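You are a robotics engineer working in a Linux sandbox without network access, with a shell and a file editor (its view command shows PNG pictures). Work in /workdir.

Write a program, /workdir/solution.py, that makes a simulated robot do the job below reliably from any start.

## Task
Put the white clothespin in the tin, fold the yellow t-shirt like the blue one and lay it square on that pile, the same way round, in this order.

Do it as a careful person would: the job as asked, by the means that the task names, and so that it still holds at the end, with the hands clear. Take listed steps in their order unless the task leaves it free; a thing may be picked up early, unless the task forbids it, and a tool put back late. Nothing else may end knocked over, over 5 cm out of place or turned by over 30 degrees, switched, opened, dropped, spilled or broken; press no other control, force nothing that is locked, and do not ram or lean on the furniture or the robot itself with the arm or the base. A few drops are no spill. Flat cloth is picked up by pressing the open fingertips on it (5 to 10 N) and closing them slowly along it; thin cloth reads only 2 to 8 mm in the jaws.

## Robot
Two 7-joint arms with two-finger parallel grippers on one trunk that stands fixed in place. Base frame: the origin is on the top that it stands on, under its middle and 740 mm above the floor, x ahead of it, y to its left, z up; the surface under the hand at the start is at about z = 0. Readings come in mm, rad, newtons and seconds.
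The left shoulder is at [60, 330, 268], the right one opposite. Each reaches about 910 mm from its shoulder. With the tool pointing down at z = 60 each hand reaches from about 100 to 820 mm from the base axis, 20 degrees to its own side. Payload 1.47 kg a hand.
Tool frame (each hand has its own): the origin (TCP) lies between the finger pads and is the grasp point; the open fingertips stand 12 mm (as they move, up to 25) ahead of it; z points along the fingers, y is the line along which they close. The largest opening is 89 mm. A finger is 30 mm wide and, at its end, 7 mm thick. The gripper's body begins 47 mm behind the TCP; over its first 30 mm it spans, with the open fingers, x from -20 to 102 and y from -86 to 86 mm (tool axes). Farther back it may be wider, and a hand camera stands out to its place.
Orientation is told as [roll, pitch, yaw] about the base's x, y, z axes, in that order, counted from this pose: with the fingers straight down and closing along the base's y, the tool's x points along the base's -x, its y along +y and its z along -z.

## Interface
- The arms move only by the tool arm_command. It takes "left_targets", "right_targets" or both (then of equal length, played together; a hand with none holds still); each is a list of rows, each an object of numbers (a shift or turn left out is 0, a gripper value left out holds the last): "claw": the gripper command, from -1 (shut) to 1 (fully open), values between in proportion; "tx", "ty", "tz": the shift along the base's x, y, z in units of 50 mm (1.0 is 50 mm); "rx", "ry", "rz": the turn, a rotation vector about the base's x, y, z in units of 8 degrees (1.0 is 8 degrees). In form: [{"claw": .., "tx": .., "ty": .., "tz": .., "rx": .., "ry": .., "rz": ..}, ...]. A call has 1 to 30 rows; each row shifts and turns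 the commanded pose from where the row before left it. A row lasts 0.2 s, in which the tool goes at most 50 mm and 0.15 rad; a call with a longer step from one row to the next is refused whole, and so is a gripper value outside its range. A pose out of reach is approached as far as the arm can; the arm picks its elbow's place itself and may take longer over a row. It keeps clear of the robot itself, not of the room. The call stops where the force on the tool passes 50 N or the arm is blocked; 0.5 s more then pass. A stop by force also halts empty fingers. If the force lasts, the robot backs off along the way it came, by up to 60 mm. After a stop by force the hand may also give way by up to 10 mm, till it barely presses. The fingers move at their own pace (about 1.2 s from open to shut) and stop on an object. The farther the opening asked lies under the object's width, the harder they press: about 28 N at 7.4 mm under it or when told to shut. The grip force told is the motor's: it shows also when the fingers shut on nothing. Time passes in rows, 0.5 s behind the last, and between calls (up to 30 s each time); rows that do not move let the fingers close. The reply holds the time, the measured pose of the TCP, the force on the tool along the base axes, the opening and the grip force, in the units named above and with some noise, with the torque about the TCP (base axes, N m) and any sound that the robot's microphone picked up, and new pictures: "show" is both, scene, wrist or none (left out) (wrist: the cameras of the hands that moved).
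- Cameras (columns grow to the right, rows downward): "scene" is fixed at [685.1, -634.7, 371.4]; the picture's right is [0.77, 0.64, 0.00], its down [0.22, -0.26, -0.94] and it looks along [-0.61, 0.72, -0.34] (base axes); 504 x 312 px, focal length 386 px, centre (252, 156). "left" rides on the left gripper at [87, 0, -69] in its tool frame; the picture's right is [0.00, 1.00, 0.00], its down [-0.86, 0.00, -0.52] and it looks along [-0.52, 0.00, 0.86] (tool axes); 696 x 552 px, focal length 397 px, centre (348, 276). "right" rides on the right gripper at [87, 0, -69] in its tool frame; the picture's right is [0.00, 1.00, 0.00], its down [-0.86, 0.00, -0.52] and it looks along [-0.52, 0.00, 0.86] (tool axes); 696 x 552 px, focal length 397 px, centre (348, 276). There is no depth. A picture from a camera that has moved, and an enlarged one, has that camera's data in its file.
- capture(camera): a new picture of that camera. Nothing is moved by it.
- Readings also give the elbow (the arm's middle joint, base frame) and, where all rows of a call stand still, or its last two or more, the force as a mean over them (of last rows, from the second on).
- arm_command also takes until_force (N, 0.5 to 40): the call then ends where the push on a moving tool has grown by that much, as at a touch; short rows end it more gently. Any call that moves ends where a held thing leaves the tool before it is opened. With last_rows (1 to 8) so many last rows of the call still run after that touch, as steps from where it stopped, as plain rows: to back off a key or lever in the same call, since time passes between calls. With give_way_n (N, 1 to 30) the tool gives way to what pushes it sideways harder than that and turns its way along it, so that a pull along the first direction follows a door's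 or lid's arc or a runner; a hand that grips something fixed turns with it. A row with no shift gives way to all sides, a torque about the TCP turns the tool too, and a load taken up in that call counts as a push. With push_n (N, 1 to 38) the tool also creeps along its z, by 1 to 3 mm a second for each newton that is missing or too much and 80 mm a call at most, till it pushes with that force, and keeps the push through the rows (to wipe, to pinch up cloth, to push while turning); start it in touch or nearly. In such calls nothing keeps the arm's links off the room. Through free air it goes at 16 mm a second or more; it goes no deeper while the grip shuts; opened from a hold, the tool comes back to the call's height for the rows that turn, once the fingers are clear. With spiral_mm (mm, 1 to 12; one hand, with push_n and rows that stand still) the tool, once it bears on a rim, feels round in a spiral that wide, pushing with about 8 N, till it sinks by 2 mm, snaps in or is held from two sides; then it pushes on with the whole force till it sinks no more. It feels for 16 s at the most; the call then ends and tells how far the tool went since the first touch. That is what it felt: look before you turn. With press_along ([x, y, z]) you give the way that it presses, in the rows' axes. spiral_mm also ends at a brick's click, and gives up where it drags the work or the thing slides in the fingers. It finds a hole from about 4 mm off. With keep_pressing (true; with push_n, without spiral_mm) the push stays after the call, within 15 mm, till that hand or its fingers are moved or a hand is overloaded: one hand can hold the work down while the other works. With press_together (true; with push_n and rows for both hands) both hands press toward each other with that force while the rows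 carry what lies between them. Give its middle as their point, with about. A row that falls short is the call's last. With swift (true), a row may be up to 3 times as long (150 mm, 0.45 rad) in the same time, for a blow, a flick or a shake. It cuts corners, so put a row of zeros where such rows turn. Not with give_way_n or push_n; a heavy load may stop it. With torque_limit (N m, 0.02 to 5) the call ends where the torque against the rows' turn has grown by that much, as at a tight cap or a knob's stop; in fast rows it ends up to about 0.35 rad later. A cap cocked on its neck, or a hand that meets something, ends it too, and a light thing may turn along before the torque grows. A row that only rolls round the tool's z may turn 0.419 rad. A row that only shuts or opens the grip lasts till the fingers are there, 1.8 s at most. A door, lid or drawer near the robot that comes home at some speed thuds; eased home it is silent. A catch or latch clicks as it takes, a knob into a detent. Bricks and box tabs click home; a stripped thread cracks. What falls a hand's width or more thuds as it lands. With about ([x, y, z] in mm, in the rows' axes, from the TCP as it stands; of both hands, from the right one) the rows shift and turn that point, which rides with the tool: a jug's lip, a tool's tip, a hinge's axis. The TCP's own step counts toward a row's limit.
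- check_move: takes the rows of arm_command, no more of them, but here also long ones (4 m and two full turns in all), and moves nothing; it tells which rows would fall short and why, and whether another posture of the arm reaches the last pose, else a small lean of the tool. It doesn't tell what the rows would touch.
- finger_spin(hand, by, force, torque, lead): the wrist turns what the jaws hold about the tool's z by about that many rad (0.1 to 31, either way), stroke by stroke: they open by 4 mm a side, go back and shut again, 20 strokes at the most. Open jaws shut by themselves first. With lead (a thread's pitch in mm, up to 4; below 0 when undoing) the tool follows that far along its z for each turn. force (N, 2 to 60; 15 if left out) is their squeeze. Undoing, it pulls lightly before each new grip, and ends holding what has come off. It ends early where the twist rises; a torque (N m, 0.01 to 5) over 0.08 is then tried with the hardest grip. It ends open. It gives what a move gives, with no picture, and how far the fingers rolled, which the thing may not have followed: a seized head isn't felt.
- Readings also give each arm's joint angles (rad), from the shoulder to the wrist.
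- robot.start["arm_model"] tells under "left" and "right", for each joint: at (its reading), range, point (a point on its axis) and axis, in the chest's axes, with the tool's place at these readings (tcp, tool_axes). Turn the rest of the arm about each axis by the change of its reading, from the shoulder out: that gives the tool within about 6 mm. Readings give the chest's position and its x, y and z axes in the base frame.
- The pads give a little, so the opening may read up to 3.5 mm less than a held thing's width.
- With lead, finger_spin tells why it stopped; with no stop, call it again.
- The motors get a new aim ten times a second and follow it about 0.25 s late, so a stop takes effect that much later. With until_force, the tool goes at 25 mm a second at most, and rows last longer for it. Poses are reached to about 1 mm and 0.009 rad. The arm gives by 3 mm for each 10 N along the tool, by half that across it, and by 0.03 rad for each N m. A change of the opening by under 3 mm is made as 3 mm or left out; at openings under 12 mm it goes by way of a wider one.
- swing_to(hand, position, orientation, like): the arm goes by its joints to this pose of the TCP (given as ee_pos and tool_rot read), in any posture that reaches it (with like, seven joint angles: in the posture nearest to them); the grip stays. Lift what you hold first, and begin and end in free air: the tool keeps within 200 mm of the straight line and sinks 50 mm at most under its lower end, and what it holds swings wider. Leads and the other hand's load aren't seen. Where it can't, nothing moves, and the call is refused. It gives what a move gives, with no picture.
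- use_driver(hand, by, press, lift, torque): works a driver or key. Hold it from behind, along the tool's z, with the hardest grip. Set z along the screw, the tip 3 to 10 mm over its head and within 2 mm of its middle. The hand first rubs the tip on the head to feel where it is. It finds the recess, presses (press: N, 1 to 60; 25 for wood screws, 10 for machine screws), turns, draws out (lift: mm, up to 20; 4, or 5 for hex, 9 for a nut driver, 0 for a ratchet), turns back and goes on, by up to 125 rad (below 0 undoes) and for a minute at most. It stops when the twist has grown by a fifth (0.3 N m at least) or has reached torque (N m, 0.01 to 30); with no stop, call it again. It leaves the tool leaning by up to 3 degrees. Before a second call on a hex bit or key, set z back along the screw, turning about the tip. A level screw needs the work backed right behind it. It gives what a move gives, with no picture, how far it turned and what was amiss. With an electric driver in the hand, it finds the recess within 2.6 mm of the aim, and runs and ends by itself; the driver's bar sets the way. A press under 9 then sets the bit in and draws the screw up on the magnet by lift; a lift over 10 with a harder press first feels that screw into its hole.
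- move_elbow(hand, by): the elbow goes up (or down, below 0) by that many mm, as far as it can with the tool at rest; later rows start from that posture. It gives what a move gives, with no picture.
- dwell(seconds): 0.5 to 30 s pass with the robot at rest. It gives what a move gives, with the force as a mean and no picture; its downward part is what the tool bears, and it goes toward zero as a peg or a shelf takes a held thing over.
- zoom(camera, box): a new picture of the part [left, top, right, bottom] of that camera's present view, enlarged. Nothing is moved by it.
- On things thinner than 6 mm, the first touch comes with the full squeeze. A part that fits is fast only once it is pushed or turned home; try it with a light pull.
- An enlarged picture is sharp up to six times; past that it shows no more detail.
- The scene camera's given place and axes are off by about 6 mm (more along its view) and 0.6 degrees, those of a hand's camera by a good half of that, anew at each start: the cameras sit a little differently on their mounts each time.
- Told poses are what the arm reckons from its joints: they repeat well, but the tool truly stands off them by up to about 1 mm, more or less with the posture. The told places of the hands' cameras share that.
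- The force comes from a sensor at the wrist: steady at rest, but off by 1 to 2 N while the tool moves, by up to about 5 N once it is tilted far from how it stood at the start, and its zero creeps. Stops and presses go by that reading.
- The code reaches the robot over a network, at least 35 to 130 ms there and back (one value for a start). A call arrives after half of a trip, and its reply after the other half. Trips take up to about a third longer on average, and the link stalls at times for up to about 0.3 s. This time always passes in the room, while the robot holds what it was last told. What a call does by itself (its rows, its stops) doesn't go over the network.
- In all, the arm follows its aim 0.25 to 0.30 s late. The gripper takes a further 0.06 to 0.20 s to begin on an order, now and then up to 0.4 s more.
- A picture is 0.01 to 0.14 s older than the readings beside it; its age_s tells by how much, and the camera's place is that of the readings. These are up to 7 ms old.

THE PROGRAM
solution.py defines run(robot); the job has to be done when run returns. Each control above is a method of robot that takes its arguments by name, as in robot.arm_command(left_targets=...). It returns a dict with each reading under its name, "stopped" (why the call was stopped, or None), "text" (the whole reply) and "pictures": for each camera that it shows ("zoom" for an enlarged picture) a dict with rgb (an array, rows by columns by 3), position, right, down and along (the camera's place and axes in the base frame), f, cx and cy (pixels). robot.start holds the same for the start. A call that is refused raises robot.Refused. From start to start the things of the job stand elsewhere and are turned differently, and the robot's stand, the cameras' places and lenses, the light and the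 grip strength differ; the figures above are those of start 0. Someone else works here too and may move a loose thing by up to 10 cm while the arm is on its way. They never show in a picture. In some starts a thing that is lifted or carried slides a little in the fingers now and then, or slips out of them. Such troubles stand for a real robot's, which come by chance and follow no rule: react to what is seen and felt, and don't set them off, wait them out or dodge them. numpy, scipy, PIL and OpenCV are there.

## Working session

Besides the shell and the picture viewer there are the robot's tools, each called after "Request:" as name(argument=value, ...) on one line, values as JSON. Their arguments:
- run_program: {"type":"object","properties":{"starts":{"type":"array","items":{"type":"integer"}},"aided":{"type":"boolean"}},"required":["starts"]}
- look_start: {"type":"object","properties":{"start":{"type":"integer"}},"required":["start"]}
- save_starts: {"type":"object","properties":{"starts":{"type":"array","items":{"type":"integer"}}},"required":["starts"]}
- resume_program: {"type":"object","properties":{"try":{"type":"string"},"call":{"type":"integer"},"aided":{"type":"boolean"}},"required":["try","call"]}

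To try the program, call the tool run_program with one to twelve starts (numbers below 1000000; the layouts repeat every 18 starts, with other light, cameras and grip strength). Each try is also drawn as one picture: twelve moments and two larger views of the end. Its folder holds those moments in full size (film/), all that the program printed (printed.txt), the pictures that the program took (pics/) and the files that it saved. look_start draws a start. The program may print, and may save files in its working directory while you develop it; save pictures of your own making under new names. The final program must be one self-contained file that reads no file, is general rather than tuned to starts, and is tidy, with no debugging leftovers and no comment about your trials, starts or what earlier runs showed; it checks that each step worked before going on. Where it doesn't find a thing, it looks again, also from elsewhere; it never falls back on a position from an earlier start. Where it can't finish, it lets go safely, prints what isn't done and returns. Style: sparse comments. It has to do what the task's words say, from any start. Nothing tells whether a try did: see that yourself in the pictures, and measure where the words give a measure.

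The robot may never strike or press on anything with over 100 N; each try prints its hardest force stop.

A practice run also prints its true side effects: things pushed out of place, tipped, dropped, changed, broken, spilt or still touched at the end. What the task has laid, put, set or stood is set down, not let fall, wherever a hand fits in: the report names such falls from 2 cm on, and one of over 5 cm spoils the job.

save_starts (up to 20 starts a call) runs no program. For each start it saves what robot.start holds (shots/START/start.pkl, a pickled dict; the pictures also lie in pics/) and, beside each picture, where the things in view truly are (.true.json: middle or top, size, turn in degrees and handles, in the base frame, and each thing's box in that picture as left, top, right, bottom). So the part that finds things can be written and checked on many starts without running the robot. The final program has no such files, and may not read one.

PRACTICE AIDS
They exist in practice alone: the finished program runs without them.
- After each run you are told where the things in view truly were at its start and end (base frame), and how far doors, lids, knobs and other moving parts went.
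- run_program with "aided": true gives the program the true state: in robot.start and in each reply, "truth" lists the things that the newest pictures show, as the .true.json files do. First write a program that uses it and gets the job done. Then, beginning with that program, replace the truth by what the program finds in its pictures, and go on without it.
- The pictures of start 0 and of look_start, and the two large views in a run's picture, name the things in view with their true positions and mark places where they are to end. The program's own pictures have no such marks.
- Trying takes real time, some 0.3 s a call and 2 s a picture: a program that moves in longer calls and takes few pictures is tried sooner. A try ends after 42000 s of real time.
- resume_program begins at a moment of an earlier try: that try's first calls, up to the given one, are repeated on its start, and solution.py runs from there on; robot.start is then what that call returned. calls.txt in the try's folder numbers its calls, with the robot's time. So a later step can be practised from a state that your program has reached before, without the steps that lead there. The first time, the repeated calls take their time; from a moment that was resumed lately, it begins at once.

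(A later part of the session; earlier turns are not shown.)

```bash
cd /workdir && cat solution.py
```

```text
import contextlib
import itertools
import math
from collections import namedtuple

import cv2
import numpy as np
from scipy.spatial.transform import Rotation

HANDS = ("left", "right")
SHOULDER = {"left": np.array([60.0, 330.0, 268.0]), "right": np.array([60.0, -330.0, 268.0])}
POSTS = np.array([SHOULDER["left"][:2], SHOULDER["right"][:2], (0.0, 0.0)])  # the arms' columns and the trunk
FRONT = 240.0  # from here on the hands are clear of them
DOWN = np.diag([-1.0, 1.0, -1.0])
UP = np.array([0.0, 0.0, 1.0])
OPEN = 89.0
FINGERTIP = 25.0
WRIST = 247.0
ELBOW_PARKED = 520.0
CAMERA = np.array([87.0, 0.0, -69.0])
FINGERTIPS_SEEN = np.array([0.0, 20.2, 105.7])  # the middle of the open fingertips, in camera axes
FINGERTIPS_APART = 96.8
PIN_TOP = 16.0
TIN_TOP = 35.0
PILE_TOP = 42.0

Tin = namedtuple("Tin", "frame length width lane")
Cloth = namedtuple("Cloth", "frame length width outline")  # the frame lies in the middle of the near edge


class Failure(Exception):
    """A step that could not be done."""


# ---------------------------------------------------------------- geometry

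def unit(v):
    v = np.asarray(v, float)
    return v / max(np.linalg.norm(v), 1e-9)


def wrap(angle, period=2 * math.pi):
    return (angle + period / 2) % period - period / 2


def at(xy, z=0.0):
    return np.array([xy[0], xy[1], z], float)


def bearing(v):
    return math.atan2(v[1], v[0])


def turn(vector):
    return Rotation.from_rotvec(vector).as_matrix()


def tool(heading):
    """Fingers straight down, the camera's side towards the heading."""
    return turn(UP * (heading + math.pi)) @ DOWN


def tilted(R, towards, angle):
    """Swings the fingertips towards a level direction."""
    return turn(np.cross(unit(at(towards)), UP) * angle) @ R


def outward(hand, xy):
    return np.asarray(xy)[:2] - SHOULDER[hand][:2]


def tip_pose(tip, R, width=None):
    return tip - FINGERTIP * R[:, 2], R, width


def stretch(hand, pose):
    """Distance from the shoulder to the wrist."""
    axis = pose[1][:, 2]
    d = pose[0] - WRIST * axis - SHOULDER[hand]
    along = d @ axis
    return math.hypot(along, np.linalg.norm(d - along * axis) - 76)


def reaching(hand, tip, R, plane, width=None):
    """The fingertip pose, tilted within an upright plane as little as the reach allows."""
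    poses = [tip_pose(tip, tilted(R, plane, math.radians(a)), width) for a in sorted(range(-44, 45, 2), key=abs)]
    return min(poses, key=lambda pose: max(stretch(hand, pose), 620))


def view_pose(target, heading, distance, pitch=0.35, width=OPEN):
    """Puts the target into the part of the picture that the fingers leave free."""
    R = tilted(tool(heading), (math.cos(heading), math.sin(heading)), pitch)
    return target - R @ (unit([-0.385, 0, 0.923]) * distance + CAMERA), R, width


class Frame:
    """A place and heading on the table: u runs along the heading, v to its left."""

    def __init__(self, origin, heading):
        self.origin = np.array(origin[:2], float)
        self.heading = float(heading)
        self.ahead = np.array([math.cos(heading), math.sin(heading)])
        self.left = np.array([-self.ahead[1], self.ahead[0]])

    def __call__(self, u, v):
        return self.origin + self.ahead * u + self.left * v

    def local(self, xy):
        d = np.asarray(xy)[..., :2] - self.origin
        return np.stack([d @ self.ahead, d @ self.left], -1)

    def moved(self, u, v, angle=0.0):
        return Frame(self(u, v), self.heading + angle)


# ---------------------------------------------------------------- seeing

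def disc(size):
    size = max(3, int(size) | 1)
    return cv2.getStructuringElement(cv2.MORPH_ELLIPSE, (size, size))


def area(points):
    return cv2.contourArea(points.astype(np.float32))


def outlines(mask, least):
    """Outer contours in pixels, the largest first."""
    found, _ = cv2.findContours(mask.astype(np.uint8), cv2.RETR_EXTERNAL, cv2.CHAIN_APPROX_NONE)
    return sorted((c[:, 0] for c in found if cv2.contourArea(c) >= least), key=lambda c: -area(c))


class Picture:
    def __init__(self, data):
        self.position = np.array(data["position"], float)
        self.axes = np.array([data["right"], data["down"], data["along"]], float).T
        self.f, self.centre = data["f"], np.array([data["cx"], data["cy"]])
        rgb = cv2.GaussianBlur(data["rgb"].astype(np.float32) / 255, (0, 0), 0.8)
        h, s, v = self.hue, self.saturation, self.value = cv2.split(cv2.cvtColor(rgb, cv2.COLOR_RGB2HSV))
        brown = (h > 12) & (h < 33) & (s > 0.3) & (v > 0.2)
        table = np.clip(np.median(h[brown]), 19, 29) if brown.mean() > 0.08 else 24
        tint = wrap(h - table, 360)
        self.wood = (abs(tint) < 11) & (s * v > 0.09)
        self.yellow = (tint > 9.5) & (tint < 45) & (s > 0.42) & (v > 0.22)
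        self.red = (tint < -11) & (tint > -80) & (s > 0.22) & (v > 0.1)  # pink as well
        self.blue = (h > 195) & (h < 245) & (s > 0.3) & (v > 0.15)

    def on_plane(self, pixels, z):
        rays = np.c_[(pixels - self.centre) / self.f, np.ones(len(pixels))] @ self.axes.T
        reach = (z - self.position[2]) / np.minimum(rays[:, 2], -1e-3)
        return (self.position + rays * reach[:, None])[:, :2]

    def pixels(self, mm):
        return mm * self.f / self.position[2]

    def filled(self, outline):
        return cv2.fillPoly(np.zeros(self.hue.shape, np.uint8), [outline], 1)

    def whole(self, outline):
        return outline.min() > 1 and (outline.max(0) < np.array(self.hue.shape[::-1]) - 2).all()

    def footprint(self, outline, bottom, top):
        """What the outline of a solid, convex thing leaves for its ground plan."""
        hull = cv2.convexHull(outline)[:, 0]
        low, high = (self.on_plane(hull, z).astype(np.float32) for z in (bottom, top))
        size, common = cv2.intersectConvexConvex(low, high)
        return common[:, 0].astype(float) if size > 50 else high.astype(float)

    def mount_error(self):
        """How far the camera sits from its told place, from where it sees the open fingertips."""
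        dark = ((self.saturation * self.value < 0.09) & (self.value < 0.55)).astype(np.uint8)
        tips = []
        for column in (106, 470):
            patch = cv2.morphologyEx(dark[305:410, column:column + 120], cv2.MORPH_OPEN, np.ones((5, 5), np.uint8))
            labels = cv2.connectedComponents(patch)[1]
            if not labels[-1].any():
                return None
            finger = labels == np.bincount(labels[-1][labels[-1] > 0]).argmax()
            widths = finger.sum(1)
            top = int(np.argmax(widths >= 12))
            if not (0 < top < 75 and 25 < widths[top + 5] < 37 and 43 < widths[top + 25] < 61):
                return None
            tips.append([column + np.nonzero(finger[top + 2:top + 8])[1].mean(), 305 + top])
        a, b = (np.array(tips) - self.centre) / self.f
        if abs(a[1] - b[1]) > 0.015:
            return None
        return FINGERTIPS_SEEN - np.r_[(a + b) / 2, 1] * FINGERTIPS_APART / (b[0] - a[0])


def boxed(points, heading):
    """Centre frame, length and width of the points' box along a heading."""
    frame = Frame((0, 0), heading)
    low, high = frame.local(points).min(0), frame.local(points).max(0)
    return frame.moved(*(low + high) / 2), *(high - low)


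def long_axis(polygon):
    m = cv2.moments(polygon.astype(np.float32))
    return math.atan2(2 * m["mu11"], m["mu20"] - m["mu02"]) / 2


def tightest_box(points):
    _, (a, b), degrees = cv2.minAreaRect(points.astype(np.float32))
    return boxed(points, wrap(math.radians(degrees) + (0 if a >= b else math.pi / 2), math.pi))


def pale_outlines(picture, pale):
    """Small pale patches with their mask; the stricter pass parts them from glare on the table."""
    rise = cv2.morphologyEx(pale, cv2.MORPH_TOPHAT, np.ones((int(picture.pixels(45)) | 1,) * 2, np.uint8))
    for least, saturation in ((0.2, 0.3), (0.33, 0.2)):
        mask = (rise > least) & (picture.saturation < saturation) & (picture.value > 0.45) & ~picture.red
        mask = cv2.morphologyEx(mask.astype(np.uint8), cv2.MORPH_CLOSE, disc(picture.pixels(4)))
        for outline in filter(picture.whole, outlines(mask, 40)):
            yield outline, mask


def find_pin(picture):
    """Centre frame of the white clothespin: a small, slim, pale thing that lies by itself."""
    pale = picture.value * (1 - picture.saturation)
    found = []
    for outline, mask in pale_outlines(picture, pale):
        hull = cv2.convexHull(outline)[:, 0]
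        shape = picture.on_plane(hull, PIN_TOP - 3)
        frame, length, width = boxed(shape, long_axis(shape))
        if not (62 < length < 98 and 9 < width < 42) or np.linalg.norm(POSTS - frame.origin, axis=1).min() < 75:
            continue
        body = picture.filled(hull)
        ring = cv2.dilate(body, disc(picture.pixels(16))) > cv2.dilate(body, disc(picture.pixels(6)))
        alone = (picture.wood | picture.yellow | picture.red)[ring].mean()
        contrast = np.percentile(pale[body > 0], 75) - np.percentile(pale[ring], 60)
        white = ((mask & body) > 0) & (picture.saturation < 0.23)
        if alone > 0.7 and contrast > 0.25 and white.sum() > 0.33 * body.sum():
            plan = picture.footprint(outline, 1, PIN_TOP)
            found.append((alone + contrast - abs(length - 77) / 40, boxed(plan, frame.heading)[0]))
    return max(found, key=lambda f: f[0])[1] if found else None


def inspect_pin(picture):
    """The pin, and the direction of a thing that stands close beside it (zero if there is none)."""
    pin = find_pin(picture)
    if pin is None:
        return None
    bare = (picture.wood | picture.yellow).astype(np.uint8)
    things = cv2.morphologyEx(bare, cv2.MORPH_CLOSE, disc(picture.pixels(6))) == 0
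    u, v = pin.local(picture.on_plane(np.argwhere(things)[:, ::-1], PIN_TOP)).T
    excess = np.sign(v[(abs(u) < 20) & (abs(v) > 20) & (abs(v) < 44)]).sum()
    return pin, pin.left * np.sign(excess) * (abs(excess) > picture.pixels(14) ** 2)


def find_tin(picture):
    """Centre frame of the red tin, its size, and the middle of the widest free lane in it."""
    mask = cv2.morphologyEx((picture.red & (picture.saturation > 0.3)).astype(np.uint8), cv2.MORPH_OPEN, disc(3))
    mask = cv2.morphologyEx(mask, cv2.MORPH_CLOSE, disc(picture.pixels(8)))
    for outline in filter(picture.whole, outlines(mask, 600)):
        frame, length, width = tightest_box(picture.footprint(outline, 8, TIN_TOP))
        body = picture.filled(cv2.convexHull(outline)[:, 0]) > 0
        red = body & picture.red
        if not (100 < length < 150 and 62 < width < 108 and red.sum() > 0.55 * body.sum()):
            continue
        hue = wrap(picture.hue, 360)
        pinker = red & (hue < np.median(hue[red]) - 10) & (picture.value > np.median(picture.value[red]))
        lane = 0.0
        for pink in outlines(pinker, picture.pixels(11) ** 2)[:1]:
            across = frame.local(picture.on_plane(pink, PIN_TOP + 2))[:, 1]
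            lanes = (-width / 2 + 8, across.min()), (across.max(), width / 2 - 8)
            lane = float(np.mean(max(lanes, key=lambda ends: ends[1] - ends[0])))
        return Tin(frame, length, width, lane)
    return None


def spans(points, axis, places):
    """The lowest and highest crossing of an outline with lines across the given axis."""
    p, q = points, np.roll(points, -1, 0)
    ends = np.zeros((len(places), 2))
    for i, place in enumerate(places):
        k = (p[:, axis] <= place) != (q[:, axis] <= place)
        if k.any():
            share = (place - p[k, axis]) / (q[k, axis] - p[k, axis])
            across = p[k, 1 - axis] + share * (q[k, 1 - axis] - p[k, 1 - axis])
            ends[i] = across.min(), across.max()
    return ends


def slope(x, y):
    i, j = np.triu_indices(len(x), len(x) // 3)
    return float(np.median((y[j] - y[i]) / (x[j] - x[i])))


def measure(outline, heading, straight=0.8):
    """Fits the near edge and, over a share of the length, the two sides of a piece of cloth."""
    frame = Frame(outline.mean(0), heading)
    for _ in range(3):
        uv = frame.local(outline)
        us = uv[:, 0].min() + np.ptp(uv[:, 0]) * np.linspace(0.12, straight, 24)
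        sides = spans(uv, 0, us)
        right, left = np.median(sides, 0)
        vs = right + (left - right) * np.linspace(0.2, 0.8, 24)
        near = spans(uv, 1, vs)[:, 0]
        skew = (slope(us, sides[:, 0]) + slope(us, sides[:, 1]) - slope(vs, near)) / 3
        frame = frame.moved(np.median(near), (left + right) / 2, math.atan(skew))
    uv = frame.local(outline)
    return Cloth(frame, uv[:, 0].max(), left - right, uv)


def yellow_outline(picture):
    mask = cv2.morphologyEx(picture.yellow.astype(np.uint8), cv2.MORPH_OPEN, disc(3))
    return next(iter(outlines(mask, picture.pixels(110) ** 2)), None)


def find_yellow(picture):
    outline = yellow_outline(picture)
    return None if outline is None else boxed(picture.on_plane(outline, 3), 0)[0]


def collar_heading(outline):
    """Along a spread shirt's line of symmetry, towards the end with the sleeves."""
    m = cv2.moments(outline.astype(np.float32))
    middle = m["m10"] / m["m00"], m["m01"] / m["m00"]
    places = np.linspace(-170, 170, 18)

    def profile(heading):
        return spans(Frame(middle, heading).local(outline), 0, places)

    heading = min(np.radians(np.arange(-90, 90, 3)), key=lambda a: abs(profile(a).sum(1)).mean())
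    widths = np.diff(profile(heading))[:, 0]
    return heading if places[widths.argmax()] > 0 else wrap(heading + math.pi)


def blue_outlines(picture):
    """Blue patches that bear a pale print, with the print's pixels."""
    mask = cv2.morphologyEx(picture.blue.astype(np.uint8), cv2.MORPH_OPEN, disc(3))
    for outline in outlines(mask, picture.pixels(70) ** 2):
        body = picture.filled(cv2.convexHull(outline)[:, 0]) > 0
        marks = body & (picture.saturation < 0.2) & (picture.value > np.median(picture.value[body]))
        if marks.sum() > 0.02 * body.sum():
            yield outline, np.argwhere(marks)[:, ::-1]


def find_blue(picture):
    for outline, _ in blue_outlines(picture):
        return boxed(picture.on_plane(outline, PILE_TOP), 0)[0]
    return None


def find_pile(picture):
    """The folded blue shirt, headed from its fold, where the print is, to its collar."""
    for outline, marks in blue_outlines(picture):
        shape = picture.on_plane(outline, PILE_TOP - 5)
        frame, length, width = tightest_box(shape)
        if picture.whole(outline) and 140 < width < length < 300 and area(shape) > 0.83 * length * width:
            flipped = frame.local(picture.on_plane(marks, PILE_TOP))[:, 0].mean() > 0
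            return measure(shape, wrap(frame.heading + math.pi * flipped), 0.7)
    return None


# ---------------------------------------------------------------- motion

def claw(width):
    return float(np.clip(2 * width / OPEN - 1, -1, 1))


def row_count(pairs, step):
    return max(1, *(math.ceil(max(np.linalg.norm(b[0] - a[0]) / step,
< truncated lines 364-694 >
..., poses):
            return
        tin = examine(arms, hand, find_tin, at((seen or tin).frame.origin, 20), (250, 360)) or tin


def lay_pin_aside(arms, hand):
    """In front of the trunk, where either hand can take it."""
    for spot in itertools.product((130, 260), (0, -90, 90)):
        poses = holds_pin(arms, hand) and way_down(arms, hand, Frame(spot, 0), 0, held=True)
        if poses and arms.swing({hand: poses[0]}):
            set_pin_down(arms, hand, poses)
    if holds_pin(arms, hand):
        arms.set_down(hand)


def pin_lies_in(pin, tin):
    return (abs(tin.frame.local(pin.origin)) < [tin.length / 2 - 25, tin.width / 2 - 4]).all()


def pin_is_in_tin(arms, hand, tin):
    for distance in (250, 340):
        picture = arms.look_at(hand, at(tin.frame.origin, 20), distance)
        pin, seen = (picture and find(picture) for find in (find_pin, find_tin))
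        if pin and seen:
            return pin_lies_in(pin, seen)
    return False


def put_pin_in_tin(arms):
    failures = dict.fromkeys(HANDS, 0)
    for attempt in range(8):
        pin, tin = search(arms, attempt // 2 * 2, "the white clothespin and the tin", find_pin, find_tin)
        able = [h for h in HANDS if distance_from(h, pin.origin) < 760] or HANDS
        hand = min(able, key=lambda h: 120 * failures[h] + max(abs(distance_from(h, xy) - 420)
                                                                for xy in (pin.origin, tin.frame.origin)))
        failures[hand] += 1
        arms.park(other(hand))
        if pin_lies_in(pin, tin) and pin_is_in_tin(arms, hand, tin):
            return
        in_reach = distance_from(hand, tin.frame.origin) < 760
        if in_reach:
            tin = examine(arms, hand, find_tin, at(tin.frame.origin, 20), (250, 360))
        seen = tin and examine(arms, hand, inspect_pin, at(pin.origin, 10), (240, 360))
        if seen and pick_pin(arms, hand, *seen):
            if in_reach:
                carry_to_tin(arms, hand, tin)
            if holds_pin(arms, hand):
                lay_pin_aside(arms, hand)
            elif pin_is_in_tin(arms, hand, tin):
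                return
    raise Failure("the clothespin did not get into the tin")


# ---------------------------------------------------------------- the t-shirt

SIDE_BITE = 40.0  # opening for a pinch of the spread shirt
BOTH_LAYERS = 3.3  # a thinner pinch holds the shirt's front without its back
CROSS_BITE = 68.0  # wide enough to gather the folded-in sides as well
CROSS_INSET = 27.0
HANDS_APART = 103.0  # the closest that the two grippers work side by side
HANDS_LEAN = 0.06  # keeps their bodies apart there
SIDE_INSETS = np.array([10.0, 6.0])  # at hem and shoulder, for the cloth spreads when it is folded in half
FIRST_INSET = 3.0  # the side that is folded first spreads most
HEM_LEAD = 0.04  # the angle by which the under half trails when the shirt is drawn onto the pile
EDGE_IN, EDGE_OUT = 42.0, 12.0  # the fingers' places on either side of the folded shirt's edge
EDGE_ROLL = 0.18
EDGE_SHARE = 0.51  # where along that edge it is held
DRAG_HEIGHT = 115.0
DRAG_LAG = 4.0  # the drawn shirt stays behind the hand by this much


def nearer(xy):
    return min(HANDS, key=lambda h: distance_from(h, xy))


def middle_of(cloth):
    return cloth.frame(cloth.length / 2, 0)


def outline_in(frame, cloth):
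    return frame.local(cloth.frame.origin + cloth.outline @ [cloth.frame.ahead, cloth.frame.left])


def side_towards(cloth, other_cloth):
    return 1 if other_cloth.frame.local(middle_of(cloth))[1] < 0 else -1


def see_pile(arms, near=None):
    for attempt in range(4):
        if near is None:
            near = search(arms, attempt + 1, "the folded blue t-shirt", find_blue)[0].origin
        hand = nearer(near)
        arms.park(other(hand))
        for _ in range(3):
            picture = arms.look_at(hand, at(near, PILE_TOP), 360, 0.0)
            pile, patch = (picture and find(picture) for find in (find_pile, find_blue))
            if pile and np.linalg.norm(middle_of(pile) - near) < 30:
                return pile
            near = patch.origin if patch else near
        near = None
    raise Failure("cannot make out the pile")


def see_cloth(arms, hand, near, distance, z, heading=None, straight=0.85):
    """Measures the yellow shirt from above; without a heading it is taken to lie spread."""
    for attempt in range(6):
        arms.park(other(hand))
        picture = arms.look_at(hand, at(near, z), distance, heading or 0.0)
        pixels = picture and yellow_outline(picture)
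        if pixels is None:
            near = search(arms, attempt + 1, "the yellow t-shirt", find_yellow)[0].origin
            continue
        outline = picture.on_plane(pixels, z)
        middle = boxed(outline, heading or 0.0)[0].origin
        if np.linalg.norm(middle - near) < 40:
            if picture.whole(pixels):
                return measure(outline, collar_heading(outline) if heading is None else heading, straight)
            distance = min(distance + 90, 620)
        near = middle
    raise Failure("cannot see the whole yellow t-shirt")


def pinch(arms, poses, force, slide=(0.0, 0.0)):
    """Presses the open fingertips on the cloth and closes them along it; gives the thinnest bite."""
    hovers = {h: (p + UP * 110, R, w) for h, (p, R, w) in poses.items()}
    if not arms.swing(hovers):
        arms.park(*poses)
        if not arms.swing(hovers):
            raise Failure("cannot reach the t-shirt")
    arms.go({h: [(p + UP * 40, R, w), (p, R, w)] for h, (p, R, w) in poses.items()})
    for _ in range(5):
        arms.command({h: [{}] * 3 for h in poses}, push_n=force)
        if min(arms.push(h) for h in poses) > 3:
            break
    if any(slide):
        step = {"tx": slide[0] / 250, "ty": slide[1] / 250}
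        rows = {h: [{"claw": claw(w), **step} for w in np.linspace(pose[2], 11, 6)[1:]] + [{"claw": -1.0}]
                for h, pose in poses.items()}
    else:
        rows = {h: [{"claw": claw(w)} for w in np.linspace(pose[2], 0, 4)[1:]] for h, pose in poses.items()}
    arms.command(rows, push_n=force)
    return min(arms.width(h) for h in poses)


def fold_under(arms, spots, rotations, inward, bite, layers, lift, taut, rest):
    """Lifts the cloth by the fold line until the flap hangs, then lays it back so that the flap trails underneath.

    lift is the height and the way inward at the top, and the way inward at the end."""
    height, top, end = lift
    middle = np.mean(list(spots.values()), 0)

    def pose(hand, way, z, width=0, pull=taut):
        xy = spots[hand] + inward * way + unit(spots[hand] - middle) * pull / 2
        return reaching(hand, at(xy, z), rotations[hand], inward, width)

    for attempt in range(3):
        poses = {h: pose(h, 0, rest - 4, min(bite + 8 * attempt, 84), 0) for h in spots}
        thinnest = pinch(arms, poses, 7 + attempt)
        if thinnest > layers or (attempt == 2 and thinnest > 1.2):
            break
        arms.grip({h: pose[2] for h, pose in poses.items()})
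        arms.rise(spots, 60)
    else:
        raise Failure("cannot get hold of the t-shirt")
    way = (top / 2, height * 0.55), (top, height), ((top + end) / 2, (height + rest) / 2), (end, rest)
    arms.go({h: [pose(h, 0, 15, 0, 0)] + [pose(h, *point) for point in way] for h in spots}, step=32)
    if max(arms.tip(h)[2] for h in spots) > rest + 15:
        arms.go({h: [pose(h, end, rest + 4)] for h in spots}, step=25)
    release = 18 + bite / 4
    arms.grip({h: release for h in spots})
    arms.go({h: [pose(h, end - 20, rest + 8, release), pose(h, end - 35, rest + 50, release)] for h in spots}, step=25)


def fold_side(arms, frame, us, vs, side, shift, height):
    """Folds one side under along the line through a place at the hem and one at the shoulder."""
    spots = {h: frame(u, side * v) for h, u, v in zip(("right", "left"), us, vs)}
    rotations = {h: tool(frame.heading) for h in spots}
    lift = height, height - 13 - shift, -shift
    fold_under(arms, spots, rotations, -side * frame.left, SIDE_BITE, BOTH_LAYERS, lift, 6, 8)


def line_beside(cloth, side, distance):
    """The frame that runs along one side of the cloth, this far inside it."""
    us = np.linspace(40, 230, 12)
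    edge = spans(cloth.outline, 0, us)[:, int(side > 0)]
    lean = slope(us, edge)
    return cloth.frame.moved(0, np.median(edge - lean * us) - side * distance, math.atan(lean))


def fold_sides(arms, shirt, half):
    """The side away from the robot's middle goes last, as the first fold also draws the shirt to the middle."""
    frame, length, kept = shirt.frame, shirt.length, shirt.width / 2
    offset = middle_of(shirt)[1]
    first = -1 if offset * frame.left[1] > 0 else 1
    shift = float(np.clip(abs(offset) - 16, 20, 115))
    us, vs = (22, length - 40), half - SIDE_INSETS - FIRST_INSET
    for side, height, straight, flap in ((first, 165, 0.5, 80), (-first, 145, 0.85, 0)):
        for _ in range(3):
            fold_side(arms, frame, us, vs, side, shift, height)
            near = frame(length / 2, side * (shift + SIDE_BITE / 2 - flap))
            shift = 0
            cloth = see_cloth(arms, "left", near, 540, 5, frame.heading, straight)
            frame = line_beside(cloth, -side, kept)
            reach = (side * cloth.outline[:, 1]).max() + cloth.width / 2 - kept
            if reach < half + 25:
                break
        else:
            raise Failure("a side of the t-shirt does not stay folded")
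        # The next side makes up for most of what this one came out too wide or narrow.
        edge = side * spans(outline_in(frame, cloth), 0, (40, length - 80))[:, int(side > 0)]
        vs = half - SIDE_INSETS - np.clip(0.7 * (edge - vs), -5, 5)
        kept = cloth.width - kept
    return cloth


def fold_in_half(arms, strip, pile):
    """Folds the hem half under the collar half; gives the expected middle of the result."""
    u = strip.length / 2 - 7
    hem, waist, chest = spans(strip.outline, 0, [40, u, strip.length - 60])
    lean = math.atan2(chest.mean() - hem.mean(), strip.length - 100)
    crease = strip.frame.moved(u, waist.mean(), lean + side_towards(strip, pile) * HEM_LEAD / 2)
    apart = max(np.ptp(waist) - 2 * CROSS_INSET, HANDS_APART)
    sides = {"left": 1, "right": -1}
    spots = {h: crease(0, side * apart / 2) for h, side in sides.items()}
    rotations = {h: tilted(tool(crease.heading + side * math.pi / 2), -side * crease.left, HANDS_LEAN)
                 for h, side in sides.items()}
    fold_under(arms, spots, rotations, crease.ahead, CROSS_BITE, 5.7, (u + 21 - CROSS_BITE / 2, u - 14, -30), 3, 12)
    return crease(u / 2 - 20 - CROSS_BITE / 2, 0)


def overlap_error(cloth, pile):
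    """The farthest that an edge of the cloth lies from the same edge of the pile."""
    uv = outline_in(pile.frame, cloth)
    return max(abs(uv.min(0) - pile.outline.min(0)).max(), abs(uv.max(0) - pile.outline.max(0)).max())


def lay_on_pile(arms, hand, packet, pile):
    """Takes the folded shirt by the middle of one side and draws it up over the pile; False if the hold is poor."""
    side = side_towards(packet, pile)
    u = EDGE_SHARE * packet.length
    edge = spans(packet.outline, 0, [u])[0, int(side > 0)]
    goal = pile.frame.moved((pile.length - packet.length) / 2, side * DRAG_LAG)
    held = 5.5 - EDGE_IN
    spot = pile.frame.local(packet.frame(u, edge + side * held)) - [pile.length / 2, 0]
    floor = PILE_TOP if (abs(spot) < [pile.length / 2 + 15, pile.width / 2 + EDGE_IN]).all() else 0

    def pose(frame, beyond, z, width=0, roll=EDGE_ROLL, along=0):
        R = tilted(tool(frame.heading), -side * frame.left, roll)
        return reaching(hand, at(frame(u + along, edge + side * beyond), z), R, frame.left, width)

    def let_go(frame, z):
        arms.play({hand: [pose(frame, held + (w - 11) / 2, z, w) for w in np.linspace(11, 70, 6)[1:]]})
        arms.rise([hand], z + 50)

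    # Only the outer finger travels, so that the layers under the inner one don't shift.
    bite = EDGE_IN + EDGE_OUT
    poses = {hand: pose(packet.frame, (EDGE_OUT - EDGE_IN) / 2, floor + 13, bite)}
    if pinch(arms, poses, 9, -side * packet.frame.left * (bite - 11) / 2) < 6.2:
        let_go(packet.frame, floor + 10)
        return False
    gap = -side * goal.local(packet.frame(u, 0))[1]
    arms.go({hand: [pose(packet.frame, held, floor + 22), pose(packet.frame, held + 15, DRAG_HEIGHT, roll=0)]}, step=20)
    way = [pose(goal, held - min(short, gap - 15), DRAG_HEIGHT, roll=0) for short in (230, 120, 37)]
    drawn = arms.go({hand: way[:2]}, step=25) and arms.go({hand: [way[2], pose(goal, held, PILE_TOP + 20)]}, step=20)
    if not drawn:
        arms.set_down(hand)
        return False
    let_go(goal, PILE_TOP + 20)
    for along in (-28, 28):
        above, flat = (pose(goal, held, PILE_TOP + z, 24, 0, along) for z in (55, 4))
        arms.go({hand: [above]})
        arms.go({hand: [flat]}, step=5, until_force=4)
        arms.go({hand: [above]}, step=20)
    return True


def fold_shirt(arms, pile):
    near = search(arms, 1, "the yellow t-shirt", find_yellow)[0].origin
    arms.park(*HANDS)
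    strip = fold_sides(arms, see_cloth(arms, "left", near, 560, 3, straight=0.5), pile.width / 2)
    for _ in range(3):
        near = fold_in_half(arms, strip, pile)
        cloth = see_cloth(arms, "left", near, 400, 15, strip.frame.heading)
        if cloth.length < pile.length + 50:
            return cloth
        if cloth.length < 0.9 * strip.length:
            break
        strip = cloth
    raise Failure("the t-shirt does not stay folded in half")


def stack_shirt(arms, packet, pile):
    for _ in range(4):
        pile = see_pile(arms, middle_of(pile)) if overlap_error(packet, pile) > pile.width + 20 else pile
        hand = nearer(middle_of(pile))
        packet = see_cloth(arms, hand, middle_of(packet), 360, 18, packet.frame.heading, 0.8)
        near, z = (middle_of(pile), PILE_TOP + 18) if lay_on_pile(arms, hand, packet, pile) else (middle_of(packet), 18)
        packet = see_cloth(arms, hand, near, 360, z, packet.frame.heading, 0.8)
        if np.linalg.norm(middle_of(packet) - middle_of(pile)) < 30:
            break
    else:
        raise Failure("the folded t-shirt did not get onto the pile")
    if overlap_error(packet, pile) > 25:
        raise Failure(f"its edges lie up to {overlap_error(packet, pile):.0f} mm off those of the pile")


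# ---------------------------------------------------------------- the job

def run(robot):
    arms = Arms(robot)
    undone = ["put the clothespin in the tin", "fold the t-shirt", "lay it square on the pile"]
    try:
        put_pin_in_tin(arms)
        undone.pop(0)
        pile = see_pile(arms)
        packet = fold_shirt(arms, pile)
        undone.pop(0)
        stack_shirt(arms, packet, pile)
    except (Failure, robot.Refused) as reason:
        print(f"Not done: {', '.join(undone)} ({reason}).")
        for hand in HANDS:
            arms.set_down(hand)
    arms.park(*HANDS)
```

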